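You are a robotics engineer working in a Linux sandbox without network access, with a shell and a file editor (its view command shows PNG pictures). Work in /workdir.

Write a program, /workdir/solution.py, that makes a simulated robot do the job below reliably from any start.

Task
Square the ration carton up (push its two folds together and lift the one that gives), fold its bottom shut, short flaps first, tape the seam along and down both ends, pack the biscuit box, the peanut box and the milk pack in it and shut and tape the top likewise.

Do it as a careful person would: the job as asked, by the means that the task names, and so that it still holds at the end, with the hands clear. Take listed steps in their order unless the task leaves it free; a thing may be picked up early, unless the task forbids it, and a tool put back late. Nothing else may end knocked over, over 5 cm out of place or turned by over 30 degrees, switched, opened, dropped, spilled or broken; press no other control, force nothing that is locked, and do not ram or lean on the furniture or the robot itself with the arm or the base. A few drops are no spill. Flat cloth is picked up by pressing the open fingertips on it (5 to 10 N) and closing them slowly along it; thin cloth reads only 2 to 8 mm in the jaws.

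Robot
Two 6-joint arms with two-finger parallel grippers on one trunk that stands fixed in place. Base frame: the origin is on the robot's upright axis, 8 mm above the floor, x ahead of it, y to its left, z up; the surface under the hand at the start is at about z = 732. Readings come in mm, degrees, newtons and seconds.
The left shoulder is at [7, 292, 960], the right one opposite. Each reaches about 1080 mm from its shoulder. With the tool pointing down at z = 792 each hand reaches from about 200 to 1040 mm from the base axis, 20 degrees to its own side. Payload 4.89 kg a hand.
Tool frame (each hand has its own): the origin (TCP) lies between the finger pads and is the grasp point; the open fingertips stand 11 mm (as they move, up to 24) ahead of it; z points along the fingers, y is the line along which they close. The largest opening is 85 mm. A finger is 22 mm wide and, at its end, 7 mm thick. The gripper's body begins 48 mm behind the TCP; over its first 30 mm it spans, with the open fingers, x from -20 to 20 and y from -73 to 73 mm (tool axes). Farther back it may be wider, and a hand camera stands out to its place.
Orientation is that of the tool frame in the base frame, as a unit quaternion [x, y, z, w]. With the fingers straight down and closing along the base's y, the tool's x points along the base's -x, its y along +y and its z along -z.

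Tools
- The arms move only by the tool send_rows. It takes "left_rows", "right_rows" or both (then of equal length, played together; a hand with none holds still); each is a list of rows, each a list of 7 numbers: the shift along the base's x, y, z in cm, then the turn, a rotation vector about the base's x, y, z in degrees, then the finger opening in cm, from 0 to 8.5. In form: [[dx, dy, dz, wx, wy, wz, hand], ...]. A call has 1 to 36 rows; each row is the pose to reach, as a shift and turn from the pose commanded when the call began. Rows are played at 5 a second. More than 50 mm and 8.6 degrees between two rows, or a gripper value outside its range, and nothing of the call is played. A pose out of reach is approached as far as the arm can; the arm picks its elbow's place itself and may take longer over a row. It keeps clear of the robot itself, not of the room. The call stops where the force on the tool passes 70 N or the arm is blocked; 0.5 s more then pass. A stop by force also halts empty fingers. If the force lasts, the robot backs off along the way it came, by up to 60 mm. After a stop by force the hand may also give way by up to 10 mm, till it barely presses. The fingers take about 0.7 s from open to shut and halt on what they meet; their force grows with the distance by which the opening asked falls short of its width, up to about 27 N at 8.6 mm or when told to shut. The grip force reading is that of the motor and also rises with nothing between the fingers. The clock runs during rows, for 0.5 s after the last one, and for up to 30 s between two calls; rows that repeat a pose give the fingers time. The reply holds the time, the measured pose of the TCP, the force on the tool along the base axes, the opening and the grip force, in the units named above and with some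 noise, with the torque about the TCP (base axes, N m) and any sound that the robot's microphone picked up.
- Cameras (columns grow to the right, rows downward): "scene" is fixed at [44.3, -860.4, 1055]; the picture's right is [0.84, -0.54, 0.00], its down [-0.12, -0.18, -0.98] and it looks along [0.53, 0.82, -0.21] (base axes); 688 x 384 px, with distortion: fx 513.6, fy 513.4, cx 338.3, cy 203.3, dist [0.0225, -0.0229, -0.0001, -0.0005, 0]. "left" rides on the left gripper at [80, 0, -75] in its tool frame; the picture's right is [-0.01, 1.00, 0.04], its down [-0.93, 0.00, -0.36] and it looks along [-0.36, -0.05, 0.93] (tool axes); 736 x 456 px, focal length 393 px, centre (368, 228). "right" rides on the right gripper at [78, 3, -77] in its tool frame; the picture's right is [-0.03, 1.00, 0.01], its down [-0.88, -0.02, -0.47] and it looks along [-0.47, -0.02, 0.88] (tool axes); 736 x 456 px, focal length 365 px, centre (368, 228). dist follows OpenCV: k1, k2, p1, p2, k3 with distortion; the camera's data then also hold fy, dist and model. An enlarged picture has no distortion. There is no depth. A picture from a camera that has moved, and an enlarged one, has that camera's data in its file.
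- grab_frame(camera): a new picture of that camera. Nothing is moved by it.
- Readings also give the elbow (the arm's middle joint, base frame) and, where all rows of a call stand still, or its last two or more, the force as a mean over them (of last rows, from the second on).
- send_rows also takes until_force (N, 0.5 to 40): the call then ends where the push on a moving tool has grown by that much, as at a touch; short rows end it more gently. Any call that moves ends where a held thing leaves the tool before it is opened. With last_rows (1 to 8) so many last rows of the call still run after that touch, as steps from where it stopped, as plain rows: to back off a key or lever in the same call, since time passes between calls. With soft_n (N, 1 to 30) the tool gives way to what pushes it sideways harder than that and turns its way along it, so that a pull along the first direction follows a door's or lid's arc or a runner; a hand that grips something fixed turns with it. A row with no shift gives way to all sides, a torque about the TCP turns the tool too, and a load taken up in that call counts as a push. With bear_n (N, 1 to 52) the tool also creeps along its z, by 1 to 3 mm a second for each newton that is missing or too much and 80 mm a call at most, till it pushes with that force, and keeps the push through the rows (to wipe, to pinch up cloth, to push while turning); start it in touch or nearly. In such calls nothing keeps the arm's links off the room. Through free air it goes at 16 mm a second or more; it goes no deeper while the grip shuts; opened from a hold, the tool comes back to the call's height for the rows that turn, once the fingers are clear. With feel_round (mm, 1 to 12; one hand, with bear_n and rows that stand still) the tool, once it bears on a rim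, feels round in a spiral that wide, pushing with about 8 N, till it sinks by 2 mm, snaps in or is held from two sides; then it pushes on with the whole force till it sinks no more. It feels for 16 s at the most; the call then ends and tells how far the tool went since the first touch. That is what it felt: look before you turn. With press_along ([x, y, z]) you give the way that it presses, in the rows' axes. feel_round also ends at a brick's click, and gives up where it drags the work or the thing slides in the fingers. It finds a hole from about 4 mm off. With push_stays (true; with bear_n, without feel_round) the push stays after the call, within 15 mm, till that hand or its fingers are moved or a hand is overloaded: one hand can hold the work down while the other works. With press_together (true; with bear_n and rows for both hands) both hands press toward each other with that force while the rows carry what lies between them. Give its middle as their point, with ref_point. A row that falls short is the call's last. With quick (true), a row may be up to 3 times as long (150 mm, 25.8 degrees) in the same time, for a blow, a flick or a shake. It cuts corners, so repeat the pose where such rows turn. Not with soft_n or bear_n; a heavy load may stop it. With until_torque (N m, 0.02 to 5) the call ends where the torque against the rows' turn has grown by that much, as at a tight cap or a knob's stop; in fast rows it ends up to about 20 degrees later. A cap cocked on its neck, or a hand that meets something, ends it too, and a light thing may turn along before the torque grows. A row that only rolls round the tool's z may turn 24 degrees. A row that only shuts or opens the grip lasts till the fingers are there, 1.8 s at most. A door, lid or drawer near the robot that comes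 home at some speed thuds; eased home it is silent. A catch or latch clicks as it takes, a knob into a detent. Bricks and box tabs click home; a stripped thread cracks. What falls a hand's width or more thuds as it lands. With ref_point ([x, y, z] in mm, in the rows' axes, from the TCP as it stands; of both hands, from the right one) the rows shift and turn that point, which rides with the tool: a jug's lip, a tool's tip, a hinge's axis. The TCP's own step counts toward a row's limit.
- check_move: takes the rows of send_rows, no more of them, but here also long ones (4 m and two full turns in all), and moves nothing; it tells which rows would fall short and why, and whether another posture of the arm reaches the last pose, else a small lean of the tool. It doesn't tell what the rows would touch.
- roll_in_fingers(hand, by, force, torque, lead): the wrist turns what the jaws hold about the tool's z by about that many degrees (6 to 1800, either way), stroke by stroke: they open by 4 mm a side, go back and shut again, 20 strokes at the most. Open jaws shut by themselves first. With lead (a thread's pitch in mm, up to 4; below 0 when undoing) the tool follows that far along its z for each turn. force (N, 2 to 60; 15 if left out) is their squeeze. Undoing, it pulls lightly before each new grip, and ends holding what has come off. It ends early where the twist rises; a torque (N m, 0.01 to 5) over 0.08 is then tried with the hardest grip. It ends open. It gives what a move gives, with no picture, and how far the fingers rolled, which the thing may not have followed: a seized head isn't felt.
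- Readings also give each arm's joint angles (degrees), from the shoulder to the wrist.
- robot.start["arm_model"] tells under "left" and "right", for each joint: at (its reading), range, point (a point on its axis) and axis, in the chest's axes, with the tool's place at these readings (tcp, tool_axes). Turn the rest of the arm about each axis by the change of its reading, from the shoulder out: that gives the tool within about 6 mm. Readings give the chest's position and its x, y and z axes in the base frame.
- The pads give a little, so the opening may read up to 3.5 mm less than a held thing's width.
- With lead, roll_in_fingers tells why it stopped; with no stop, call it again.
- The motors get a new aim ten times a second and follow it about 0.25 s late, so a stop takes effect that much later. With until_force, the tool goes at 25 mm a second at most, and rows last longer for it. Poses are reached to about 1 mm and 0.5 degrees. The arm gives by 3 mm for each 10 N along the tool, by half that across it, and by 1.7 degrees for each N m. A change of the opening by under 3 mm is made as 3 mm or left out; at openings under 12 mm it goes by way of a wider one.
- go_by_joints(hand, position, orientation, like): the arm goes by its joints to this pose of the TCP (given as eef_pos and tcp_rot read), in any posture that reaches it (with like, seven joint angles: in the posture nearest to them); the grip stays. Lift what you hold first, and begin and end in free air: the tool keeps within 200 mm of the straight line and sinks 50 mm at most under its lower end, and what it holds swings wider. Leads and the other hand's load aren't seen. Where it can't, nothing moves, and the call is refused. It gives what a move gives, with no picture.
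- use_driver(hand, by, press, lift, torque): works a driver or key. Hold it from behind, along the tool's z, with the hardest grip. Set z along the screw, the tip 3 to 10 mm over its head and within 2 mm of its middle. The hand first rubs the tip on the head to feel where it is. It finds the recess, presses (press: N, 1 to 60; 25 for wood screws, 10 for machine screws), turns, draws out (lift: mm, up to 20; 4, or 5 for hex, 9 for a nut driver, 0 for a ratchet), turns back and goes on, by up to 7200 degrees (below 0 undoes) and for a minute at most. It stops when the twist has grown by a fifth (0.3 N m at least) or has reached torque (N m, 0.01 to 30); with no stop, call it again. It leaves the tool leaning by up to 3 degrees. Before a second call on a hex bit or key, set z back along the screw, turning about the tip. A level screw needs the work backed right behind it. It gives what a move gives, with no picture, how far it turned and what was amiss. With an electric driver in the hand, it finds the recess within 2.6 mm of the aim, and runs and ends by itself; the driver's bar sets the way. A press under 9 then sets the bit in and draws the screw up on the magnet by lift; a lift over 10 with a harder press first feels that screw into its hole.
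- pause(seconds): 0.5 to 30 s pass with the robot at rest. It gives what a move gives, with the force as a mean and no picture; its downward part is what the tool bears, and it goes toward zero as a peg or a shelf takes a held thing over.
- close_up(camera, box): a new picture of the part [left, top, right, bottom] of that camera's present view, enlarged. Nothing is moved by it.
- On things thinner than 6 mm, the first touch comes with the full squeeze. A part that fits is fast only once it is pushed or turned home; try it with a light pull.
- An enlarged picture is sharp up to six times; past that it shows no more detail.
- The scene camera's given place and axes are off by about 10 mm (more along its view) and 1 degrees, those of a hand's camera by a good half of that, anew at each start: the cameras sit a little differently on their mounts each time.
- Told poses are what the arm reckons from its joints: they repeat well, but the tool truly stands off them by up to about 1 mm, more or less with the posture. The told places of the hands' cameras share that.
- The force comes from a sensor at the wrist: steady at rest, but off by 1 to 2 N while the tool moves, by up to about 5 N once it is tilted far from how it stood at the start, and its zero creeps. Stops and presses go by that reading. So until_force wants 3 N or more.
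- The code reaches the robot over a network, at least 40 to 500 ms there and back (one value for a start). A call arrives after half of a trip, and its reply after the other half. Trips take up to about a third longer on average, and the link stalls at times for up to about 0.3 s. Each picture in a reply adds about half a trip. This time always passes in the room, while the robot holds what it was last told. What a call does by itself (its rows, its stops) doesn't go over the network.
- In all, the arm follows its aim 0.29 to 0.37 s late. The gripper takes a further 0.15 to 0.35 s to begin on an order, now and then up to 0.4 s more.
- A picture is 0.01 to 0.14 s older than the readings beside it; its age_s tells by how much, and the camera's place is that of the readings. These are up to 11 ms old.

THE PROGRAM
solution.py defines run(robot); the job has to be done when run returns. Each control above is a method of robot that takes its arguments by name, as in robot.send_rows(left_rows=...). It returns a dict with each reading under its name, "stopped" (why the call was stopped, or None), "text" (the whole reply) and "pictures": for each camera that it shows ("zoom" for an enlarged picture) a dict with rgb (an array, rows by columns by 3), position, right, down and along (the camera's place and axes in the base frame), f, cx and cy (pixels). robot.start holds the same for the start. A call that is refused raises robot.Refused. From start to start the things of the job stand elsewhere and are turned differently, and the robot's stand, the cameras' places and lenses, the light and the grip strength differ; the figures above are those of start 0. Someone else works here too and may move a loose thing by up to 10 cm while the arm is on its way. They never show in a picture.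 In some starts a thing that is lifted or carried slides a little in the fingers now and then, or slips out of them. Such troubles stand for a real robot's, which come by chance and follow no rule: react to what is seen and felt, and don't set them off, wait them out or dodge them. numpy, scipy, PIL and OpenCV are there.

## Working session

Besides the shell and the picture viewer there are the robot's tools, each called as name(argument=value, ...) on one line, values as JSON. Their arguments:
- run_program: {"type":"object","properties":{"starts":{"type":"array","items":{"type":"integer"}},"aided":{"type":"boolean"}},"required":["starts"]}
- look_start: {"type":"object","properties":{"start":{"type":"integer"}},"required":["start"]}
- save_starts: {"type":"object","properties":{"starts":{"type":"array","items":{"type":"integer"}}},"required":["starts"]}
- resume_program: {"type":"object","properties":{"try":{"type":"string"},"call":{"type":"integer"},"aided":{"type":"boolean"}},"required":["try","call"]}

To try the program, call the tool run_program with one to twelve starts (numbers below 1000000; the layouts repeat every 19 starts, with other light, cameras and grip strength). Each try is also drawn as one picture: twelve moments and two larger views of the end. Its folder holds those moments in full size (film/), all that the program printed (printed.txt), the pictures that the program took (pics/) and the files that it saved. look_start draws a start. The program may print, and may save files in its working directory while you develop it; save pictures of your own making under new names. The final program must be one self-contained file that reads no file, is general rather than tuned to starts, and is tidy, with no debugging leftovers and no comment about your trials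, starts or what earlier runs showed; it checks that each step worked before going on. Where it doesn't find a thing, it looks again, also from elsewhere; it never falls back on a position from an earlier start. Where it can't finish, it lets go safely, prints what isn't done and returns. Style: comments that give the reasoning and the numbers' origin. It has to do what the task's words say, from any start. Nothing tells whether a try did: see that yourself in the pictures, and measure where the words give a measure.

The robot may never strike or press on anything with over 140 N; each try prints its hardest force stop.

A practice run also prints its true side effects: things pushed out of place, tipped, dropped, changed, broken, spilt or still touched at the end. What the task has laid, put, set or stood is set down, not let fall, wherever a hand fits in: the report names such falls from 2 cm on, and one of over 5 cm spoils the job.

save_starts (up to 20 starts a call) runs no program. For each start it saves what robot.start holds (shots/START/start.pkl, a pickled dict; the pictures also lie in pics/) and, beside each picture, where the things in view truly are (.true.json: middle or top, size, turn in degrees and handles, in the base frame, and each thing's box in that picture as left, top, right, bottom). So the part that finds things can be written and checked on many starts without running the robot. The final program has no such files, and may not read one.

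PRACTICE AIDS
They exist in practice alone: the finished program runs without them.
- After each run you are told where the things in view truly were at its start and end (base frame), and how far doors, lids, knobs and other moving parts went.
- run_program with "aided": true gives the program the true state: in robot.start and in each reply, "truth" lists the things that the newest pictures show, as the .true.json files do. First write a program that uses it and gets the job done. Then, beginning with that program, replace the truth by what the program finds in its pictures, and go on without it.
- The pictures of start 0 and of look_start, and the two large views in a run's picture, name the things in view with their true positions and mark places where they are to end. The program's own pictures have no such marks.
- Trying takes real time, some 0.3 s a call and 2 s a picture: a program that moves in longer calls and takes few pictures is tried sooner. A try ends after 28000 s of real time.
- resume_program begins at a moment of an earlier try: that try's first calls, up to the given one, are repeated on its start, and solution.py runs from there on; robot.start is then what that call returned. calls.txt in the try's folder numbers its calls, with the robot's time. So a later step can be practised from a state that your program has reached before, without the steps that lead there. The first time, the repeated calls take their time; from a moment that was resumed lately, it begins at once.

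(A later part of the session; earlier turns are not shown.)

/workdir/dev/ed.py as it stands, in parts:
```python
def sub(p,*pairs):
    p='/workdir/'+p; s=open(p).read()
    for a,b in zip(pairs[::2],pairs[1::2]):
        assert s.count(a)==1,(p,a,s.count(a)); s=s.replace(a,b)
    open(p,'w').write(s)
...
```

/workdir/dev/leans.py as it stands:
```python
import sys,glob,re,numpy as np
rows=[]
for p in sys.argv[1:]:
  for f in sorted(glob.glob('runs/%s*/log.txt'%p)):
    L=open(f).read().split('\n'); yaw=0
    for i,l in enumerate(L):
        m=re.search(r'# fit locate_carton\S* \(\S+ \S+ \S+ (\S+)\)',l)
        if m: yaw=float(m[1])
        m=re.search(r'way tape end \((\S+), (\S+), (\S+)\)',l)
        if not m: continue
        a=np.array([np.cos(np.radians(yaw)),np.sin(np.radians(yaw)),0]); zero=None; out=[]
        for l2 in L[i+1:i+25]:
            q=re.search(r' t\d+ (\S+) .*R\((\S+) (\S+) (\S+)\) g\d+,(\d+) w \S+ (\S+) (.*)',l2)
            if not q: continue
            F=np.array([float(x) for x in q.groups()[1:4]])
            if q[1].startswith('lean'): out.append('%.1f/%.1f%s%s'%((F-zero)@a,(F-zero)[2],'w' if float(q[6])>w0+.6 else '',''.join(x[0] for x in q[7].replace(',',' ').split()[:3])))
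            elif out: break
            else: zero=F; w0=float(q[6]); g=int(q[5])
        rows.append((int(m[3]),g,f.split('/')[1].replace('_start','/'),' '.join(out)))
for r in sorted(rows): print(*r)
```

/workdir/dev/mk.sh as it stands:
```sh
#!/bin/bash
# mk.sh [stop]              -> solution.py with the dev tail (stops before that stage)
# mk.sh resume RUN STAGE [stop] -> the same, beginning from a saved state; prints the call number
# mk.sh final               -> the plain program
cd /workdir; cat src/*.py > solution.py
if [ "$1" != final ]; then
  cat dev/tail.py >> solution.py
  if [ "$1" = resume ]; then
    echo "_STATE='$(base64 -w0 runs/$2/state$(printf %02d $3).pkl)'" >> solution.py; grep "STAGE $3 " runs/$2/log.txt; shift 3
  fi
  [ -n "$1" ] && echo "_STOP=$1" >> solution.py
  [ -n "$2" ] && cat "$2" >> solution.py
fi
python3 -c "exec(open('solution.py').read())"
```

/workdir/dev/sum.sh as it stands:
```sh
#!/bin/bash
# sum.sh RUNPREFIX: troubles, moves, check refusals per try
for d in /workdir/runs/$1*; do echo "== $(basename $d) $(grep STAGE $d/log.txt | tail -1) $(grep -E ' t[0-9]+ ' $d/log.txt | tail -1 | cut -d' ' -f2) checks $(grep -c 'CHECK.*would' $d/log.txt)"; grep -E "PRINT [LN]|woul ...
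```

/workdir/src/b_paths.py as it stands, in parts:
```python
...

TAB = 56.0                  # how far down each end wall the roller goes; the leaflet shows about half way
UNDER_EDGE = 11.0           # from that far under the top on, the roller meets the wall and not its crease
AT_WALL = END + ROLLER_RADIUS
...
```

run_program(starts=[154,155,156,157,158,159,160,161,162,163], aided=true)

```text
start 154: the program ran to its end; ended at 980 s after 431 calls; force stops 0; side effects: none; picture: runs/073_start154/film.png
truly, at the start (base frame, mm): ration carton middle [646.0, -164.0, 744.0], turned -23.0 degrees; biscuit box middle [537.0, 94.0, 761.0], turned 79.0 degrees; ration carton inside top [627.0, -210.0, 816.0], turned -23.0 degrees; peanut box middle [704.0, 208.0, 758.0], turned -176.0 degrees; milk pack middle [670.0, 80.0, 788.0], turned -14.0 degrees; red tape gun middle [649.0, -475.0, 771.0], turned -25.0 degrees; ration carton back bottom flap middle [741.0, -302.0, 753.0], turned to 0.0 degrees (shut 90.0, open 0.0); ration carton right bottom flap middle [774.0, -312.0, 746.0], turned to -0.0 degrees (shut 90.0, open 0.0); ration carton front bottom flap middle [611.0, -248.0, 744.0], turned to 0.0 degrees (shut 90.0, open 0.0); ration carton back wall middle [776.0, -217.0, 753.0], turned to 178.0 degrees (shut 90.0, open 0.0); ration carton left bottom flap middle [580.0, -231.0, 750.0], turned to 0.0 degrees (shut 90.0, open 0.0); ration carton left wall middle [614.0, -150.0, 750.0], turned to 2.0 degrees (shut 90.0, open 0.0); ration carton back top flap middle [811.0, -133.0, 753.0], turned to 0.0 degrees (shut 90.0, open 0.0); ration carton left top flap middle [647.0, -70.0, 750.0], turned to 0.0 degrees (shut 90.0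, open 0.0); ration carton front top flap middle [681.0, -79.0, 744.0], turned to 0.0 degrees (shut 90.0, open 0.0); leaflet middle [1011.0, -176.0, 875.0], turned -100.0 degrees
truly, at the end (base frame, mm): ration carton middle [662.0, -195.0, 800.0], turned -161.0 degrees
truly, parts that move: ration carton back bottom flap turns from 90 (shut) to 0 (open) degrees: 0 at the start, 0 to 90.3 on the way, 90 at the end; ration carton right bottom flap turns from 90 (shut) to 0 (open) degrees: -0 at the start, -0 to 144.7 on the way, 89.7 at the end; ration carton front bottom flap turns from 90 (shut) to 0 (open) degrees: 0 at the start, 0 to 90.3 on the way, 90 at the end; ration carton back wall turns from 90 (shut) to 0 (open) degrees: 178 at the start, 45 to 178 on the way, 92.2 at the end; ration carton left bottom flap turns from 90 (shut) to 0 (open) degrees: 0 at the start, 0 to 146 on the way, 89.7 at the end; ration carton left wall turns from 90 (shut) to 0 (open) degrees: 2 at the start, 2 to 135 on the way, 87.8 at the end; ration carton back top flap turns from 90 (shut) to 0 (open) degrees: 0 at the start, -87.7 to 90.3 on the way, 90.3 at the end; ration carton left top flap turns from 90 (shut) to 0 (open) degrees: 0 at the start, 0 to 144.5 on the way, 90 at the end
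real 1045

start 155: the program ran to its end; ended at 1075 s after 524 calls; force stops 0; side effects: none; picture: runs/073_start155/film.png
truly, at the start (base frame, mm): ration carton middle [454.0, -103.0, 751.0], turned -116.0 degrees; biscuit box middle [398.0, 207.0, 768.0], turned -48.0 degrees; ration carton inside top [410.0, -81.0, 822.0], turned -116.0 degrees; peanut box middle [505.0, 220.0, 765.0], turned 44.0 degrees; milk pack middle [429.0, 64.0, 795.0], turned 29.0 degrees; ration carton back top flap middle [474.0, -269.0, 759.0], turned to 0.0 degrees (shut 90.0, open 0.0); ration carton back wall middle [392.0, -228.0, 759.0], turned to 178.0 degrees (shut 90.0, open 0.0); ration carton front top flap middle [536.0, -143.0, 751.0], turned to 0.0 degrees (shut 90.0, open 0.0); ration carton left top flap middle [548.0, -110.0, 757.0], turned to 0.0 degrees (shut 90.0, open 0.0); ration carton left wall middle [470.0, -71.0, 757.0], turned to 2.0 degrees (shut 90.0, open 0.0); red tape gun middle [544.0, -523.0, 778.0], turned -11.0 degrees; leaflet middle [772.0, -84.0, 881.0], turned -87.0 degrees; ration carton back bottom flap middle [310.0, -188.0, 759.0], turned to 0.0 degrees (shut 90.0, open 0.0); ration carton right bottom flap middle [298.0, -221.0, 753.0], turned to -0.0 degrees (shut 90.0, open 0.0); ration carton front bottom flap middle [372.0, -62.0, 751.0], turned to 0.0 degrees (shut 90.0, open 0.0); ration carton left bottom flap middle [391.0, -33.0, 757.0], turned to 0.0 degrees (shut 90.0, open 0.0)
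truly, at the end (base frame, mm): ration carton middle [479.0, -191.0, 806.0], turned 158.0 degrees; red tape gun middle [544.0, -523.0, 778.0], turned -11.0 degrees
truly, parts that move: ration carton back top flap turns from 90 (shut) to 0 (open) degrees: 0 at the start, -87.8 to 90.3 on the way, 90.3 at the end; ration carton back wall turns from 90 (shut) to 0 (open) degrees: 178 at the start, 45 to 178 on the way, 92.7 at the end; ration carton front top flap turns from 90 (shut) to 0 (open) degrees: 0 at the start, -88.2 to 90.4 on the way, 90.3 at the end; ration carton left top flap turns from 90 (shut) to 0 (open) degrees: 0 at the start, 0 to 146.9 on the way, 90 at the end; ration carton left wall turns from 90 (shut) to 0 (open) degrees: 2 at the start, 2 to 135 on the way, 87.3 at the end; ration carton back bottom flap turns from 90 (shut) to 0 (open) degrees: 0 at the start, -1.5 to 90.3 on the way, 90 at the end; ration carton right bottom flap turns from 90 (shut) to 0 (open) degrees: -0 at the start, -0 to 144.6 on the way, 89.7 at the end; ration carton front bottom flap turns from 90 (shut) to 0 (open) degrees: 0 at the start, -1.5 to 90.3 on the way, 90 at the end
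real 1111

start 156: the program ran to its end; ended at 1036 s after 489 calls; force stops 0; side effects: none; picture: runs/073_start156/film.png
truly, at the start (base frame, mm): ration carton middle [665.0, -163.0, 743.0], turned -117.0 degrees; biscuit box middle [578.0, 8.0, 762.0], turned 9.0 degrees; ration carton inside top [621.0, -141.0, 815.0], turned -117.0 degrees; peanut box middle [635.0, 165.0, 759.0], turned 126.0 degrees; milk pack middle [809.0, 79.0, 789.0], turned 66.0 degrees; ration carton back top flap middle [684.0, -329.0, 752.0], turned to 0.0 degrees (shut 90.0, open 0.0); ration carton back wall middle [603.0, -288.0, 752.0], turned to 178.0 degrees (shut 90.0, open 0.0); red tape gun middle [657.0, -584.0, 770.0], turned 63.0 degrees; ration carton back bottom flap middle [521.0, -247.0, 752.0], turned to 0.0 degrees (shut 90.0, open 0.0); ration carton front top flap middle [747.0, -204.0, 743.0], turned to 0.0 degrees (shut 90.0, open 0.0); ration carton left bottom flap middle [603.0, -93.0, 749.0], turned to 0.0 degrees (shut 90.0, open 0.0); ration carton left top flap middle [759.0, -171.0, 749.0], turned to 0.0 degrees (shut 90.0, open 0.0); ration carton left wall middle [681.0, -132.0, 749.0], turned to 2.0 degrees (shut 90.0, open 0.0); ration carton front bottom flap middle [584.0, -122.0, 743.0], turned to 0.0 degrees (shut 90.0, open 0.0)
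truly, at the end (base frame, mm): ration carton middle [668.0, -239.0, 799.0], turned 157.0 degrees; red tape gun middle [657.0, -585.0, 770.0], turned 63.0 degrees
truly, parts that move: ration carton back top flap turns from 90 (shut) to 0 (open) degrees: 0 at the start, -87.8 to 90.3 on the way, 90.3 at the end; ration carton back wall turns from 90 (shut) to 0 (open) degrees: 178 at the start, 45 to 178 on the way, 92.7 at the end; ration carton back bottom flap turns from 90 (shut) to 0 (open) degrees: 0 at the start, -1.5 to 90.3 on the way, 90 at the end; ration carton front top flap turns from 90 (shut) to 0 (open) degrees: 0 at the start, -88.2 to 90.3 on the way, 90.3 at the end; ration carton left bottom flap turns from 90 (shut) to 0 (open) degrees: 0 at the start, 0 to 147.3 on the way, 89.7 at the end; ration carton left top flap turns from 90 (shut) to 0 (open) degrees: 0 at the start, 0 to 146.8 on the way, 90 at the end; ration carton left wall turns from 90 (shut) to 0 (open) degrees: 2 at the start, 2 to 135 on the way, 87.3 at the end; ration carton front bottom flap turns from 90 (shut) to 0 (open) degrees: 0 at the start, -1.4 to 90.4 on the way, 90 at the end
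real 1082

start 157: the program ran to its end; ended at 932 s after 492 calls; force stops 0; side effects: none; picture: runs/073_start157/film.png
truly, at the start (base frame, mm): ration carton middle [781.0, -180.0, 746.0], turned -98.0 degrees; biscuit box middle [741.0, 51.0, 766.0], turned 26.0 degrees; ration carton inside top [732.0, -173.0, 818.0], turned -98.0 degrees; peanut box middle [741.0, 138.0, 762.0], turned 30.0 degrees; milk pack middle [588.0, 161.0, 792.0], turned -180.0 degrees; ration carton back bottom flap middle [671.0, -306.0, 755.0], turned to 0.0 degrees (shut 90.0, open 0.0); ration carton right bottom flap middle [670.0, -341.0, 748.0], turned to -0.0 degrees (shut 90.0, open 0.0); ration carton back wall middle [761.0, -319.0, 755.0], turned to 178.0 degrees (shut 90.0, open 0.0); ration carton front bottom flap middle [690.0, -167.0, 746.0], turned to 0.0 degrees (shut 90.0, open 0.0); ration carton left bottom flap middle [699.0, -133.0, 752.0], turned to 0.0 degrees (shut 90.0, open 0.0); ration carton back top flap middle [851.0, -331.0, 755.0], turned to 0.0 degrees (shut 90.0, open 0.0); ration carton left wall middle [786.0, -145.0, 752.0], turned to 2.0 degrees (shut 90.0, open 0.0); ration carton front top flap middle [871.0, -193.0, 746.0], turned to 0.0 degrees (shut 90.0, open 0.0); ration carton left top flap middle [872.0, -158.0, 752.0], turned to 0.0 degrees (shut 90.0, open 0.0)
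truly, at the end (base frame, mm): ration carton middle [706.0, -196.0, 801.0], turned 167.0 degrees
truly, parts that move: ration carton back bottom flap turns from 90 (shut) to 0 (open) degrees: 0 at the start, 0 to 90.3 on the way, 90 at the end; ration carton right bottom flap turns from 90 (shut) to 0 (open) degrees: -0 at the start, -0 to 144.4 on the way, 89.7 at the end; ration carton back wall turns from 90 (shut) to 0 (open) degrees: 178 at the start, 45 to 178 on the way, 92.3 at the end; ration carton front bottom flap turns from 90 (shut) to 0 (open) degrees: 0 at the start, 0 to 90.3 on the way, 90 at the end; ration carton left bottom flap turns from 90 (shut) to 0 (open) degrees: 0 at the start, 0 to 147.3 on the way, 89.7 at the end; ration carton back top flap turns from 90 (shut) to 0 (open) degrees: 0 at the start, -87.5 to 90.3 on the way, 90.3 at the end; ration carton left wall turns from 90 (shut) to 0 (open) degrees: 2 at the start, 2 to 135 on the way, 87.7 at the end; ration carton front top flap turns from 90 (shut) to 0 (open) degrees: 0 at the start, -88.2 to 90.3 on the way, 90.3 at the end
Letting go, because the load slipped from the fingers.
real 1070

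start 158: the program ran to its end; ended at 922 s after 510 calls; force stops 0; side effects: none; picture: runs/073_start158/film.png
truly, at the start (base frame, mm): ration carton middle [741.0, -181.0, 737.0], turned -106.0 degrees; biscuit box middle [849.0, 151.0, 756.0], turned -143.0 degrees; ration carton inside top [694.0, -167.0, 809.0], turned -106.0 degrees; peanut box middle [710.0, 21.0, 752.0], turned -140.0 degrees; milk pack middle [733.0, 185.0, 779.0], turned 35.0 degrees; ration carton back wall middle [702.0, -315.0, 746.0], turned to 178.0 degrees (shut 90.0, open 0.0); ration carton back bottom flap middle [614.0, -289.0, 746.0], turned to 0.0 degrees (shut 90.0, open 0.0); ration carton back top flap middle [789.0, -341.0, 746.0], turned to 0.0 degrees (shut 90.0, open 0.0); ration carton front bottom flap middle [653.0, -155.0, 737.0], turned to 0.0 degrees (shut 90.0, open 0.0); ration carton left bottom flap middle [667.0, -123.0, 743.0], turned to 0.0 degrees (shut 90.0, open 0.0); ration carton left wall middle [751.0, -147.0, 743.0], turned to 2.0 degrees (shut 90.0, open 0.0); red tape gun middle [805.0, -588.0, 764.0], turned 48.0 degrees; ration carton front top flap middle [829.0, -207.0, 737.0], turned to 0.0 degrees (shut 90.0, open 0.0); ration carton left top flap middle [835.0, -172.0, 743.0], turned to 0.0 degrees (shut 90.0, open 0.0)
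truly, at the end (base frame, mm): ration carton middle [730.0, -220.0, 793.0], turned 167.0 degrees
truly, parts that move: ration carton back wall turns from 90 (shut) to 0 (open) degrees: 178 at the start, 45.2 to 178 on the way, 92.7 at the end; ration carton back bottom flap turns from 90 (shut) to 0 (open) degrees: 0 at the start, -1.5 to 90.3 on the way, 90 at the end; ration carton back top flap turns from 90 (shut) to 0 (open) degrees: 0 at the start, -87.8 to 90.3 on the way, 90.3 at the end; ration carton front bottom flap turns from 90 (shut) to 0 (open) degrees: 0 at the start, -1.5 to 90.4 on the way, 90 at the end; ration carton left bottom flap turns from 90 (shut) to 0 (open) degrees: 0 at the start, 0 to 146 on the way, 89.7 at the end; ration carton left wall turns from 90 (shut) to 0 (open) degrees: 2 at the start, 2 to 134.8 on the way, 87.3 at the end; ration carton front top flap turns from 90 (shut) to 0 (open) degrees: 0 at the start, -88.1 to 90.4 on the way, 90.3 at the end; ration carton left top flap turns from 90 (shut) to 0 (open) degrees: 0 at the start, 0 to 145.5 on the way, 90 at the end
Letting go, because the load slipped from the fingers.
real 1019

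start 159: the program ran to its end; ended at 814 s after 464 calls; force stops 0; side effects: none; picture: runs/073_start159/film.png
truly, at the start (base frame, mm): ration carton middle [699.0, -213.0, 737.0], turned -121.0 degrees; biscuit box middle [608.0, 204.0, 755.0], turned -91.0 degrees; ration carton inside top [657.0, -187.0, 809.0], turned -121.0 degrees; peanut box middle [828.0, -49.0, 752.0], turned -117.0 degrees; milk pack middle [709.0, -28.0, 786.0], turned 4.0 degrees; ration carton back bottom flap middle [549.0, -286.0, 746.0], turned to 0.0 degrees (shut 90.0, open 0.0); ration carton right bottom flap middle [534.0, -318.0, 739.0], turned to -0.0 degrees (shut 90.0, open 0.0); ration carton back wall middle [627.0, -333.0, 746.0], turned to 178.0 degrees (shut 90.0, open 0.0); ration carton front bottom flap middle [621.0, -166.0, 737.0], turned to 0.0 degrees (shut 90.0, open 0.0); ration carton back top flap middle [706.0, -380.0, 746.0], turned to 0.0 degrees (shut 90.0, open 0.0); ration carton left bottom flap middle [642.0, -138.0, 743.0], turned to 0.0 degrees (shut 90.0, open 0.0); ration carton left wall middle [717.0, -183.0, 743.0], turned to 2.0 degrees (shut 90.0, open 0.0); ration carton front top flap middle [778.0, -260.0, 737.0], turned to 0.0 degrees (shut 90.0, open 0.0); ration carton left top flap middle [792.0, -228.0, 743.0], turned to 0.0 degrees (shut 90.0, open 0.0)
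truly, at the end (base frame, mm): ration carton middle [613.0, -108.0, 792.0], turned 29.0 degrees; biscuit box middle [604.0, -196.0, 763.0], turned -60.0 degrees
truly, parts that move: ration carton back bottom flap turns from 90 (shut) to 0 (open) degrees: 0 at the start, 0 to 90.3 on the way, 90 at the end; ration carton right bottom flap turns from 90 (shut) to 0 (open) degrees: -0 at the start, -0 to 144.5 on the way, 89.7 at the end; ration carton back wall turns from 90 (shut) to 0 (open) degrees: 178 at the start, 45.3 to 178 on the way, 91.8 at the end; ration carton front bottom flap turns from 90 (shut) to 0 (open) degrees: 0 at the start, -0.1 to 90.3 on the way, 90 at the end; ration carton back top flap turns from 90 (shut) to 0 (open) degrees: 0 at the start, -88.4 to 90.3 on the way, 90.3 at the end; ration carton left bottom flap turns from 90 (shut) to 0 (open) degrees: 0 at the start, 0 to 144.9 on the way, 89.7 at the end; ration carton left wall turns from 90 (shut) to 0 (open) degrees: 2 at the start, 2 to 134.7 on the way, 88.2 at the end; ration carton front top flap turns from 90 (shut) to 0 (open) degrees: 0 at the start, -88.1 to 90.3 on the way, 90.3 at the end
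Letting go, because the fingers came down on the biscuit box.
real 892

start 160: the program ran to its end; ended at 965 s after 474 calls; force stops 0; side effects: none; picture: runs/073_start160/film.png
truly, at the start (base frame, mm): biscuit box middle [295.0, 42.0, 760.0], turned 102.0 degrees; ration carton inside top [287.0, -179.0, 814.0], turned -62.0 degrees; peanut box middle [484.0, -13.0, 757.0], turned 70.0 degrees; milk pack middle [392.0, 218.0, 792.0], turned 155.0 degrees; ration carton right top flap middle [491.0, -269.0, 745.0], turned to -0.0 degrees (shut 90.0, open 0.0); ration carton back top flap middle [477.0, -236.0, 751.0], turned to 0.0 degrees (shut 90.0, open 0.0); ration carton right wall middle [414.0, -310.0, 745.0], turned to 2.0 degrees (shut 90.0, open 0.0); ration carton back wall middle [397.0, -279.0, 751.0], turned to 178.0 degrees (shut 90.0, open 0.0); leaflet middle [729.0, -161.0, 873.0], turned -72.0 degrees; red tape gun middle [538.0, -613.0, 770.0], turned 19.0 degrees; ration carton right bottom flap middle [336.0, -352.0, 745.0], turned to -0.0 degrees (shut 90.0, open 0.0); ration carton back bottom flap middle [316.0, -322.0, 751.0], turned to 0.0 degrees (shut 90.0, open 0.0); ration carton left top flap middle [391.0, -84.0, 749.0], turned to 0.0 degrees (shut 90.0, open 0.0); ration carton front top flap middle [411.0, -113.0, 742.0], turned to 0.0 degrees (shut 90.0, open 0.0)
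truly, at the end (base frame, mm): ration carton middle [455.0, -255.0, 798.0], turned 38.0 degrees; ration carton left top flap middle [445.0, -353.0, 850.0], turned to 90.0 degrees (shut 90.0, open 0.0); red tape gun middle [542.0, -615.0, 770.0], turned 18.0 degrees; ration carton left wall middle [418.0, -376.0, 798.0], turned to 88.5 degrees (shut 90.0, open 0.0); ration carton back top flap middle [525.0, -337.0, 854.0], turned to 90.3 degrees (shut 90.0, open 0.0); ration carton front top flap middle [477.0, -283.0, 854.0], turned to 90.3 degrees (shut 90.0, open 0.0); ration carton back wall middle [547.0, -365.0, 798.0], turned to 91.5 degrees (shut 90.0, open 0.0)
truly, parts that move: ration carton right top flap turns from 90 (shut) to 0 (open) degrees: -0 at the start, -0.3 to 144.8 on the way, 90 at the end; ration carton back top flap turns from 90 (shut) to 0 (open) degrees: 0 at the start, -88.9 to 90.4 on the way, 90.3 at the end; ration carton right wall turns from 90 (shut) to 0 (open) degrees: 2 at the start, 2 to 134.8 on the way, 88.5 at the end; ration carton back wall turns from 90 (shut) to 0 (open) degrees: 178 at the start, 45.2 to 178 on the way, 91.5 at the end; ration carton right bottom flap turns from 90 (shut) to 0 (open) degrees: -0 at the start, -0 to 146.2 on the way, 89.7 at the end; ration carton back bottom flap turns from 90 (shut) to 0 (open) degrees: 0 at the start, 0 to 90.4 on the way, 90 at the end; ration carton left top flap turns from 90 (shut) to 0 (open) degrees: 0 at the start, 0 to 146.3 on the way, 90 at the end; ration carton front top flap turns from 90 (shut) to 0 (open) degrees: 0 at the start, -88 to 90.3 on the way, 90.3 at the end
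Letting go, because the peanut box was not gripped.
real 1097

start 161: the program ran to its end; ended at 1032 s after 594 calls; force stops 0; side effects: none; picture: runs/073_start161/film.png
truly, at the start (base frame, mm): ration carton middle [664.0, -227.0, 739.0], turned -91.0 degrees; biscuit box middle [840.0, 89.0, 756.0], turned -165.0 degrees; ration carton inside top [614.0, -226.0, 811.0], turned -91.0 degrees; peanut box middle [834.0, 228.0, 754.0], turned 133.0 degrees; milk pack middle [739.0, 8.0, 788.0], turned -100.0 degrees; ration carton left bottom flap middle [577.0, -190.0, 746.0], turned to 0.0 degrees (shut 90.0, open 0.0); ration carton front bottom flap middle [572.0, -225.0, 739.0], turned to 0.0 degrees (shut 90.0, open 0.0); ration carton back bottom flap middle [570.0, -365.0, 748.0], turned to 0.0 degrees (shut 90.0, open 0.0); ration carton left wall middle [664.0, -192.0, 746.0], turned to 2.0 degrees (shut 90.0, open 0.0); ration carton right bottom flap middle [573.0, -400.0, 742.0], turned to -0.0 degrees (shut 90.0, open 0.0); ration carton back wall middle [661.0, -367.0, 748.0], turned to 178.0 degrees (shut 90.0, open 0.0); ration carton right wall middle [661.0, -402.0, 742.0], turned to 2.0 degrees (shut 90.0, open 0.0); ration carton left top flap middle [752.0, -193.0, 746.0], turned to 0.0 degrees (shut 90.0, open 0.0); ration carton front top flap middle [755.0, -229.0, 739.0], turned to 0.0 degrees (shut 90.0, open 0.0); ration carton back top flap middle [753.0, -368.0, 748.0], turned to 0.0 degrees (shut 90.0, open 0.0); ration carton right top flap middle [748.0, -403.0, 742.0], turned to -0.0 degrees (shut 90.0, open 0.0)
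truly, at the end (base frame, mm): ration carton middle [674.0, -215.0, 795.0], turned 167.0 degrees
truly, parts that move: ration carton left bottom flap turns from 90 (shut) to 0 (open) degrees: 0 at the start, 0 to 144.4 on the way, 89.7 at the end; ration carton front bottom flap turns from 90 (shut) to 0 (open) degrees: 0 at the start, -1.4 to 90.3 on the way, 90 at the end; ration carton back bottom flap turns from 90 (shut) to 0 (open) degrees: 0 at the start, -1.5 to 90.3 on the way, 90 at the end; ration carton left wall turns from 90 (shut) to 0 (open) degrees: 2 at the start, 2 to 135 on the way, 87.5 at the end; ration carton right bottom flap turns from 90 (shut) to 0 (open) degrees: -0 at the start, -0 to 145.9 on the way, 89.7 at the end; ration carton back wall turns from 90 (shut) to 0 (open) degrees: 178 at the start, 45 to 178 on the way, 92.5 at the end; ration carton right wall turns from 90 (shut) to 0 (open) degrees: 2 at the start, 2 to 135 on the way, 87.5 at the end; ration carton left top flap turns from 90 (shut) to 0 (open) degrees: 0 at the start, 0 to 146.5 on the way, 90 at the end
Letting go, because the load slipped from the fingers.
Letting go, because the load slipped from the fingers.
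Letting go, because the load slipped from the fingers.
real 1095

start 162: the program ran to its end; ended at 1114 s after 571 calls; force stops 0; side effects: none; picture: runs/073_start162/film.png
truly, at the start (base frame, mm): ration carton middle [795.0, -145.0, 751.0], turned -55.0 degrees; biscuit box middle [776.0, 142.0, 770.0], turned -137.0 degrees; ration carton inside top [754.0, -174.0, 823.0], turned -55.0 degrees; peanut box middle [643.0, 93.0, 767.0], turned 66.0 degrees; milk pack middle [814.0, 63.0, 798.0], turned -16.0 degrees; ration carton left bottom flap middle [703.0, -167.0, 758.0], turned to 0.0 degrees (shut 90.0, open 0.0); ration carton front bottom flap middle [720.0, -198.0, 751.0], turned to 0.0 degrees (shut 90.0, open 0.0); ration carton left top flap middle [846.0, -66.0, 758.0], turned to 0.0 degrees (shut 90.0, open 0.0); ration carton left wall middle [775.0, -117.0, 758.0], turned to 2.0 degrees (shut 90.0, open 0.0)
truly, at the end (base frame, mm): ration carton middle [718.0, -72.0, 807.0], turned 158.0 degrees
truly, parts that move: ration carton left bottom flap turns from 90 (shut) to 0 (open) degrees: 0 at the start, 0 to 148.3 on the way, 89.7 at the end; ration carton front bottom flap turns from 90 (shut) to 0 (open) degrees: 0 at the start, -1.5 to 90.3 on the way, 90 at the end; ration carton left top flap turns from 90 (shut) to 0 (open) degrees: 0 at the start, 0 to 147.1 on the way, 90 at the end; ration carton left wall turns from 90 (shut) to 0 (open) degrees: 2 at the start, 2 to 135 on the way, 87.8 at the end; ration carton back bottom flap turns from 90 (shut) to 0 (open) degrees: 0 at the start, -1.5 to 90.3 on the way, 90 at the end; ration carton right bottom flap turns from 90 (shut) to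 0 (open) degrees: -0 at the start, -0 to 144 on the way, 89.7 at the end; ration carton front top flap turns from 90 (shut) to 0 (open) degrees: 0 at the start, -88 to 90.3 on the way, 90.3 at the end; ration carton back wall turns from 90 (shut) to 0 (open) degrees: 178 at the start, 45 to 178 on the way, 92.2 at the end
real 1159

start 163: the program ran to its end; ended at 868 s after 444 calls; force stops 0; side effects: none; picture: runs/073_start163/film.png
truly, at the start (base frame, mm): ration carton middle [456.0, -147.0, 737.0], turned -78.0 degrees; biscuit box middle [401.0, 203.0, 755.0], turned -81.0 degrees; ration carton inside top [407.0, -157.0, 809.0], turned -78.0 degrees; peanut box middle [333.0, 54.0, 752.0], turned -35.0 degrees; milk pack middle [440.0, 66.0, 784.0], turned -97.0 degrees; red tape gun middle [529.0, -539.0, 764.0], turned 34.0 degrees; ration carton back top flap middle [574.0, -265.0, 746.0], turned to 0.0 degrees (shut 90.0, open 0.0); ration carton right wall middle [492.0, -318.0, 739.0], turned to 2.0 degrees (shut 90.0, open 0.0); ration carton back wall middle [485.0, -284.0, 746.0], turned to 178.0 degrees (shut 90.0, open 0.0); leaflet middle [797.0, -205.0, 868.0], turned -80.0 degrees; ration carton right bottom flap middle [406.0, -336.0, 739.0], turned to -0.0 degrees (shut 90.0, open 0.0); ration carton left top flap middle [534.0, -95.0, 743.0], turned to 0.0 degrees (shut 90.0, open 0.0); ration carton back bottom flap middle [395.0, -303.0, 746.0], turned to 0.0 degrees (shut 90.0, open 0.0); ration carton front top flap middle [545.0, -128.0, 737.0], turned to 0.0 degrees (shut 90.0, open 0.0); ration carton left wall middle [448.0, -113.0, 743.0], turned to 2.0 degrees (shut 90.0, open 0.0)
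truly, at the end (base frame, mm): ration carton middle [473.0, -207.0, 792.0], turned 157.0 degrees; red tape gun middle [530.0, -537.0, 764.0], turned 34.0 degrees
truly, parts that move: ration carton back top flap turns from 90 (shut) to 0 (open) degrees: 0 at the start, -88.1 to 90.3 on the way, 90.3 at the end; ration carton right wall turns from 90 (shut) to 0 (open) degrees: 2 at the start, 2 to 135 on the way, 87.5 at the end; ration carton back wall turns from 90 (shut) to 0 (open) degrees: 178 at the start, 45 to 178 on the way, 92.5 at the end; ration carton right bottom flap turns from 90 (shut) to 0 (open) degrees: -0 at the start, -0 to 145.9 on the way, 89.7 at the end; ration carton left top flap turns from 90 (shut) to 0 (open) degrees: 0 at the start, 0 to 146.5 on the way, 90 at the end; ration carton back bottom flap turns from 90 (shut) to 0 (open) degrees: 0 at the start, -0.3 to 90.3 on the way, 90 at the end; ration carton front top flap turns from 90 (shut) to 0 (open) degrees: 0 at the start, -88.2 to 90.3 on the way, 90.3 at the end; ration carton left wall turns from 90 (shut) to 0 (open) degrees: 2 at the start, 2 to 135 on the way, 87.5 at the end
real 947
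```

```bash
cd /workdir; cp -r src /tmp/src_073; W=120 H=10 dev/sum.sh 073 | grep -v "roll/\|PRINT" ; python3 dev/leans.py 073 | cut -c1-80; grep -l "crack" runs/073*/log.txt; python3 dev/tabs.py $(cd runs; ls -d 073_*) | cut -c1-50
```

```text
== 073_start154 429 # STAGE 19 take the hands away t980 checks 0
== 073_start155 522 # STAGE 19 take the hands away t1075 checks 0
== 073_start156 487 # STAGE 19 take the hands away t1036 checks 0
== 073_start157 490 # STAGE 19 take the hands away t932 checks 0
291 t526 T/pack L(-0.2 0.5 -0.1) R(-0.1 0.6 -0.5) g0,0 w 65.7 44.0  ['stopped in row 10 (right hand): the held thing lef
== 073_start158 508 # STAGE 19 take the hands away t922 checks 0
332 t573 T/pack L(-0.2 -1.1 -1.1) R(0.1 -0.1 -0.4) g0,0 w 22.8 46.2 thud ['stopped in row 8 (left hand): the held thing 
== 073_start159 462 # STAGE 19 take the hands away t814 checks 0
== 073_start160 472 # STAGE 19 take the hands away t965 checks 0
== 073_start161 592 # STAGE 19 take the hands away t1032 checks 0
279 t469 pick_up/pack/persist L(-0.1 0.6 -0.9) R(0.3 0.1 0.2) g0,0 w 37.9 60.0  ['stopped in row 6 (left hand): the held
415 t729 lay_strip/tape/persist L(-0.3 -0.3 -0.3) R(1.0 -0.6 -0.7) g0,19 w 50.4 0.0  ['stopped in row 10 (right hand): t
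451 t780 put_back/fetch_gun/put_in_order L(-0.5 -0.6 -0.4) R(1.2 0.4 1.2) g0,18 w 50.4 0.0  ['stopped in row 8 (right ha
== 073_start162 569 # STAGE 19 take the hands away t1114 checks 0
== 073_start163 442 # STAGE 19 take the hands away t868 checks 0
26 23 073/161 6.5/1.5r 6.6/0.7wr
26 24 073/162 5.4/0.2r 5.9/0.3rsr
26 25 073/162 5.0/1.0r 5.5/0.3 6.1/2.3r
26 35 073/159 5.0/0.3r 4.9/0.1 6.8/0.5 8.0/0.4rsr
26 35 073/159 6.3/-0.2r 7.5/0.3r
26 36 073/155 6.1/-0.4r 8.2/0.9r
26 36 073/157 4.1/0.0r 6.0/0.9 8.3/1.3rsr
26 37 073/155 6.1/-0.5r 8.1/0.6rsr
26 39 073/163 6.8/0.5r 10.2/1.5rsr
26 40 073/156 5.2/-0.4r 7.0/1.2 8.4/1.2rsr
26 40 073/156 6.7/0.3r 7.1/1.3r
26 42 073/158 6.2/0.1r 6.7/0.8r
26 42 073/158 6.6/-0.4r 7.4/-0.2rsr
26 42 073/160 5.1/-0.4r 6.9/0.1 8.7/1.7rsr
32 22 073/161 3.4/-0.4r 6.7/0.4 6.0/1.3wrsr
32 36 073/157 6.1/0.0r 6.9/0.9r
32 38 073/154 3.9/0.3r 6.0/0.8 7.4/1.4rsr
32 38 073/154 7.3/0.4r 8.3/1.5r
32 39 073/163 7.4/-0.4r 8.8/1.8r
32 42 073/160 6.6/-1.8r 9.6/0.4r
073_start154 ['? mm (-1.00)', '59 mm (0.45)'] ['7.
073_start154 ['97 mm (0.84)', '99 mm (0.76)'] ['6.
073_start155 ['59 mm (0.64)', '60 mm (0.44)'] ['6.
073_start155 ['? mm (0.00)', '99 mm (0.50)'] ['7.3
073_start156 ['68 mm (0.94)', '62 mm (0.99)'] ['5.
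073_start156 ['? mm (-1.00)', '99 mm (1.05)'] ['5.
073_start157 ['? mm (-1.00)', '61 mm (0.82)'] ['6.
073_start157 ['? mm (-1.00)', '79 mm (0.74)'] ['6.
073_start158 ['? mm (-1.00)', '60 mm (0.83)'] ['6.
073_start158 ['? mm (-1.00)', '99 mm (0.82)'] ['6.
073_start159 ['64 mm (1.19)', '61 mm (0.99)'] ['6.
073_start159 ['92 mm (1.08)', '99 mm (0.96)'] ['5.
073_start160 ['59 mm (0.45)', '62 mm (0.13)'] ['5.
073_start160 ['99 mm (0.37)', '99 mm (0.13)'] ['6.
073_start161 ['? mm (-1.00)', '61 mm (0.72)'] ['5.
073_start161 ['? mm (-1.00)', '99 mm (0.77)'] ['6.
073_start162 ['? mm (-1.00)', '60 mm (0.58)'] ['6.
073_start162 ['? mm (-1.00)', '99 mm (0.44)'] ['5.
073_start163 ['60 mm (0.69)', '63 mm (0.52)'] ['5.
073_start163 ['25 mm (0.38)', '90 mm (0.44)'] ['5.
```

View /workdir/dev/m.png

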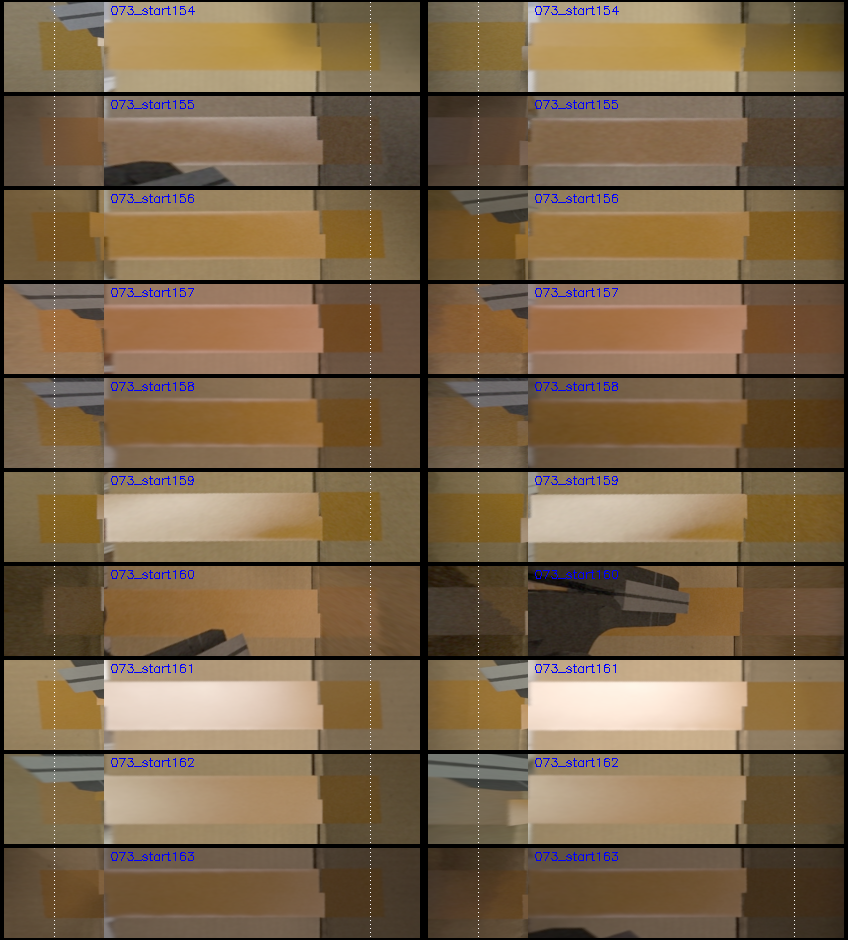

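```bash
cd /workdir && for r in runs/073_start15[4-9] runs/066_start134 runs/061_start89 runs/061_start105; do n=$(grep "STAGE 17" $r/log.txt | cut -d' ' -f1); echo "$r top from $n: $(grep -E 'snap' $r/log.txt | sed -E 's/^([0-9]+) t[0-9]+ ([a-z_]+).* w [0-9.]+ [0-9.]+ /\1 \2 /' | tr '\n' ';')"; done
```

```text
runs/073_start154 top from 364: 209 run_tape snap ;392 lean rip, snap, rip, snap, rip ;393 run_tape snap, rip, rip ;410 lean rip, snap, rip ;411 run_tape snap, rip, snap ;
runs/073_start155 top from 420: 239 run_tape snap ;461 run_tape snap, rip, rip ;477 lean rip, snap, rip ;478 run_tape snap ;
runs/073_start156 top from 410: 222 run_tape snap ;451 run_tape snap, rip, rip ;468 lean rip, snap, rip ;469 run_tape snap ;
runs/073_start157 top from 425: 209 run_tape snap ;454 run_tape snap, rip, rip ;471 lean rip, snap, rip ;472 run_tape snap, rip, snap, rip, snap ;
runs/073_start158 top from 444: 209 run_tape snap ;472 lean rip, snap, rip ;473 run_tape snap, rip, rip ;489 lean rip, snap, rip ;490 run_tape snap ;
runs/073_start159 top from 396: 209 run_tape snap ;443 lean rip, snap, rip ;444 run_tape snap, rip, snap ;
runs/066_start134 top from 400: 213 run_tape snap ;429 run_tape snap, rip, rip ;445 lean rip, snap, rip ;446 run_tape snap ;
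runs/061_start89 top from 450: 237 run_tape snap ;479 run_tape snap, rip, rip ;495 lean rip, snap, rip ;496 run_tape snap ;
runs/061_start105 top from 472: 293 run_tape snap ;502 run_tape snap, rip, rip ;518 lean rip, snap, rip ;519 run_tape snap ;
```

```bash
cd /workdir && echo 'TAB=45.0' > /tmp/x_tab.py && dev/mk.sh resume 073_start156 17 99 /tmp/x_tab.py
```

```text
410 # STAGE 17 tape the top
```

resume_program(try="073_start156", call=410, aided=true)

```text
start 156: the program ran to its end; ended at 1049 s after 90 calls; force stops 0; side effects: none; picture: runs/074_start156/film.png
truly, at the start (base frame, mm): ration carton middle [665.0, -163.0, 743.0], turned -117.0 degrees; biscuit box middle [578.0, 8.0, 762.0], turned 9.0 degrees; ration carton inside top [621.0, -141.0, 815.0], turned -117.0 degrees; peanut box middle [635.0, 165.0, 759.0], turned 126.0 degrees; milk pack middle [809.0, 79.0, 789.0], turned 66.0 degrees; ration carton back top flap middle [684.0, -329.0, 752.0], turned to 0.0 degrees (shut 90.0, open 0.0); ration carton back wall middle [603.0, -288.0, 752.0], turned to 178.0 degrees (shut 90.0, open 0.0); red tape gun middle [657.0, -584.0, 770.0], turned 63.0 degrees; ration carton back bottom flap middle [521.0, -247.0, 752.0], turned to 0.0 degrees (shut 90.0, open 0.0); ration carton front top flap middle [747.0, -204.0, 743.0], turned to 0.0 degrees (shut 90.0, open 0.0); ration carton left bottom flap middle [603.0, -93.0, 749.0], turned to 0.0 degrees (shut 90.0, open 0.0); ration carton left top flap middle [759.0, -171.0, 749.0], turned to 0.0 degrees (shut 90.0, open 0.0); ration carton left wall middle [681.0, -132.0, 749.0], turned to 2.0 degrees (shut 90.0, open 0.0); ration carton front bottom flap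 middle [584.0, -122.0, 743.0], turned to 0.0 degrees (shut 90.0, open 0.0)
truly, at the end (base frame, mm): ration carton middle [669.0, -239.0, 799.0], turned 157.0 degrees; red tape gun middle [656.0, -585.0, 770.0], turned 63.0 degrees
truly, parts that move: ration carton back top flap turns from 90 (shut) to 0 (open) degrees: 0 at the start, -87.8 to 90.3 on the way, 90.3 at the end; ration carton back wall turns from 90 (shut) to 0 (open) degrees: 178 at the start, 45 to 178 on the way, 92.7 at the end; ration carton back bottom flap turns from 90 (shut) to 0 (open) degrees: 0 at the start, -1.5 to 90.3 on the way, 90 at the end; ration carton front top flap turns from 90 (shut) to 0 (open) degrees: 0 at the start, -88.2 to 90.4 on the way, 90.3 at the end; ration carton left bottom flap turns from 90 (shut) to 0 (open) degrees: 0 at the start, 0 to 147.3 on the way, 89.7 at the end; ration carton left top flap turns from 90 (shut) to 0 (open) degrees: 0 at the start, 0 to 146.8 on the way, 90 at the end; ration carton left wall turns from 90 (shut) to 0 (open) degrees: 2 at the start, 2 to 135 on the way, 87.3 at the end; ration carton front bottom flap turns from 90 (shut) to 0 (open) degrees: 0 at the start, -1.4 to 90.4 on the way, 90 at the end
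real 243
```

```bash
cd /workdir && grep -E "rip|snap|tape " runs/074_start156/log.txt | grep -v "grip/" | cut -c1-130; python3 dev/tabs.py 074_start156
```

```text
410 # STAGE 17 tape the top
419 # fit locate/find_again/lay_strip (655.1 -585.1 740.9 63.1) [] 0.74 from 
422 # still gun hover/take/lay_strip 0.45
434 # still gun hover/take/lay_strip 0.00
446 # still gun hover/take/lay_strip 0.00
447 t918 take/lay_strip/tape L(0.2 0.6 -0.2) R(0.8 -1.1 -2.5) g0,0 w 49.6 49.6  
449 t924 lay_strip/tape/persist L(0.4 -0.2 0.3) R(0.7 0.7 -2.6) g0,40 w 49.6 22.1  
449 # way tape start (80, 0, 28, 86) 35
451 t933 T/lay_strip L(0.0 0.3 0.2) R(0.2 -2.3 -5.8) g0,40 w 49.6 22.1  
453 t937 T/lay_strip L(-1.0 -2.2 -0.6) R(0.5 -1.7 -6.9) g32,40 w 0.0 22.1  
456 t940 T/lay_strip L(-1.8 -5.1 -2.1) R(0.4 -1.1 -7.0) g32,40 w 0.0 22.1  
459 t944 T/run_tape L(-1.1 -2.9 -0.4) R(1.0 -1.0 -6.1) g0,40 w 85.1 22.1  
460 t947 run_tape/lay_strip/tape L(0.6 -5.0 16.5) R(1.3 -1.3 -6.1) g7,40 w 87.7 22.1  
461 t952 run_tape/lay_strip/tape L(0.6 -5.0 16.2) R(0.6 -1.1 -6.5) g8,40 w 87.7 22.1  
462 t954 lean/run_tape/lay_strip L(-0.1 -5.0 16.3) R(6.9 -3.2 -5.9) g8,40 w 87.7 22.1 rip 
463 t957 run_tape/lay_strip/tape L(-0.7 -4.7 16.9) R(6.3 -3.9 -7.2) g7,39 w 87.7 22.1 rip 
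464 t960 run_tape/lay_strip/tape L(0.4 -5.0 16.2) R(1.9 -1.6 0.4) g7,40 w 87.7 22.1 rip 
465 t962 press/run_tape/lay_strip L(0.5 -5.1 16.1) R(2.4 -3.2 4.4) g7,40 w 87.7 22.1  
466 t967 press/run_tape/lay_strip L(0.5 -5.0 16.1) R(2.0 -2.1 3.7) g8,40 w 87.7 22.1 rip, rip 
467 t969 run_tape/lay_strip/tape L(-1.4 -3.1 -1.5) R(0.8 -1.8 -4.4) g0,40 w 85.1 22.1  ['stopped in row 4 (left hand): the held th
468 t970 carry_on/run_tape/lay_strip L(-1.3 -2.8 -1.3) R(1.2 -2.0 -0.1) g0,40 w 85.1 22.1  
469 t972 carry_on/run_tape/lay_strip L(-1.0 -3.5 -1.4) R(1.1 -1.8 0.5) g0,40 w 85.1 22.1  
471 t976 T/run_tape L(0.3 -0.4 -0.2) R(0.6 -2.0 1.9) g0,40 w 85.1 22.1  
472 t981 press/run_tape/lay_strip L(0.7 -0.6 -0.6) R(0.7 -1.5 4.8) g0,40 w 85.1 22.1 rip, rip, rip 
473 t983 run_tape/lay_strip/tape L(0.5 -0.4 -0.1) R(1.3 -1.0 -4.9) g0,40 w 85.1 22.1  
473 # way tape end (-40, 35, 26) 35
474 t989 run_tape/lay_strip/tape L(0.3 0.2 0.1) R(1.6 -2.3 -5.7) g0,40 w 85.1 22.1  
476 t994 T/run_tape L(0.3 1.5 -0.7) R(1.8 -2.2 -5.4) g0,40 w 85.1 22.1  
477 t997 run_tape/lay_strip/tape L(0.8 0.8 15.8) R(1.9 -2.2 -5.5) g1,40 w 85.6 22.1  
478 t999 lean/run_tape/lay_strip L(1.4 0.2 15.4) R(-5.1 0.0 -6.1) g2,40 w 85.6 22.1 rip 
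479 t1002 lean/run_tape/lay_strip L(1.5 0.4 15.1) R(-6.8 1.2 -5.3) g1,40 w 85.6 22.4 rip 
480 t1005 run_tape/lay_strip/tape L(1.1 1.1 15.3) R(-5.7 0.5 -6.1) g2,40 w 85.6 22.4 snap 
481 t1009 run_tape/lay_strip/tape L(0.4 1.1 15.7) R(1.1 -2.5 -5.6) g2,40 w 85.6 22.1  
482 t1011 run_tape/lay_strip/tape L(0.8 0.9 -1.0) R(0.4 -2.0 -5.8) g0,40 w 85.1 22.1  
482 # tape heard [True, True, True]
485 t1024 put_back/lay_strip/tape L(-0.2 -0.2 0.0) R(0.5 -1.0 -3.4) g0,40 w 85.1 22.1  
486 t1026 touch/put_back/lay_strip L(-0.3 0.3 0.0) R(0.8 -1.9 -2.8) g0,40 w 85.1 22.1  ['stopped in row 4 (right hand): touch']
488 t1030 put_back/lay_strip/tape L(0.2 0.5 0.1) R(-0.3 -1.3 -2.4) g0,0 w 85.1 50.4  
492 # fit locate_carton/lay_strip/tape (693.5 -172.3 740.9 157.3) [92.6 89.8 90.1 83.  87.8] 0.84 from (694.2 -171.8 740.9 157.3)
498 # tape bare False
498 # STAGE 18 put the tape gun back
074_start156 ['? mm (-1.00)', '99 mm (1.05)'] ['6.6/22.1 ', '7.3/22.1 9.3/22.4 ']
```

View /workdir/dev/m.png

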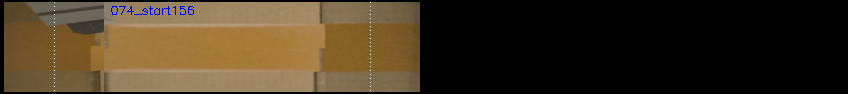

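```bash
cd /workdir && python3 - <<'E'
exec(open('dev/ed.py').read())
sub('src/b_paths.py','''TAB = 56.0                  # how far down each end wall the roller goes; the leaflet shows about half way
''','''# How far down each end wall the roller goes. The leaflet shows about half way; any farther, the roller would
# run onto the end of the other side's strip.
TAB = 49.0
''')
E
dev/mk.sh final; cp -r src /tmp/src_075; tail -12 solution.py; wc solution.py; sed -n 205,236p runs/073_start156/calls.txt | cut -c1-110; ls runs/073_start156/pics | tail -6
```

```text
        return heard


def run(robot):
    job = Job(robot)
    stages = job.stages()
    for number, (_, stage) in enumerate(stages):
        try:
            job.persist(stage)
        except Trouble:
            print("Not done:", "; ".join(name for name, _ in stages[number:]))
            return
  2315  15888 123949 solution.py
205 392.1 s send_rows
206 395.5 s send_rows
207 397.7 s send_rows
208 401.7 s send_rows
209 403.7 s send_rows
210 404.9 s send_rows
211 406.7 s send_rows
212 407.2 s check_move
213 410.8 s send_rows
214 415.9 s send_rows
215 417.8 s send_rows
216 423.6 s send_rows
217 423.9 s check_move
218 428.2 s send_rows
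219 431.3 s send_rows
220 433.5 s send_rows
221 437.1 s send_rows
222 440.3 s send_rows
223 443.8 s send_rows
224 445.8 s send_rows
225 447.4 s check_move
226 454.8 s send_rows
227 460.5 s send_rows
228 462.3 s send_rows
229 464.5 s send_rows
230 466.3 s send_rows
231 466.8 s check_move
232 470.2 s send_rows
233 470.6 s grab_frame
234 471.2 s grab_frame
235 472.1 s check_move
236 475.1 s send_rows
536_right.json
536_right.png
539_right.json
539_right.png
542_left.json
542_left.png
```

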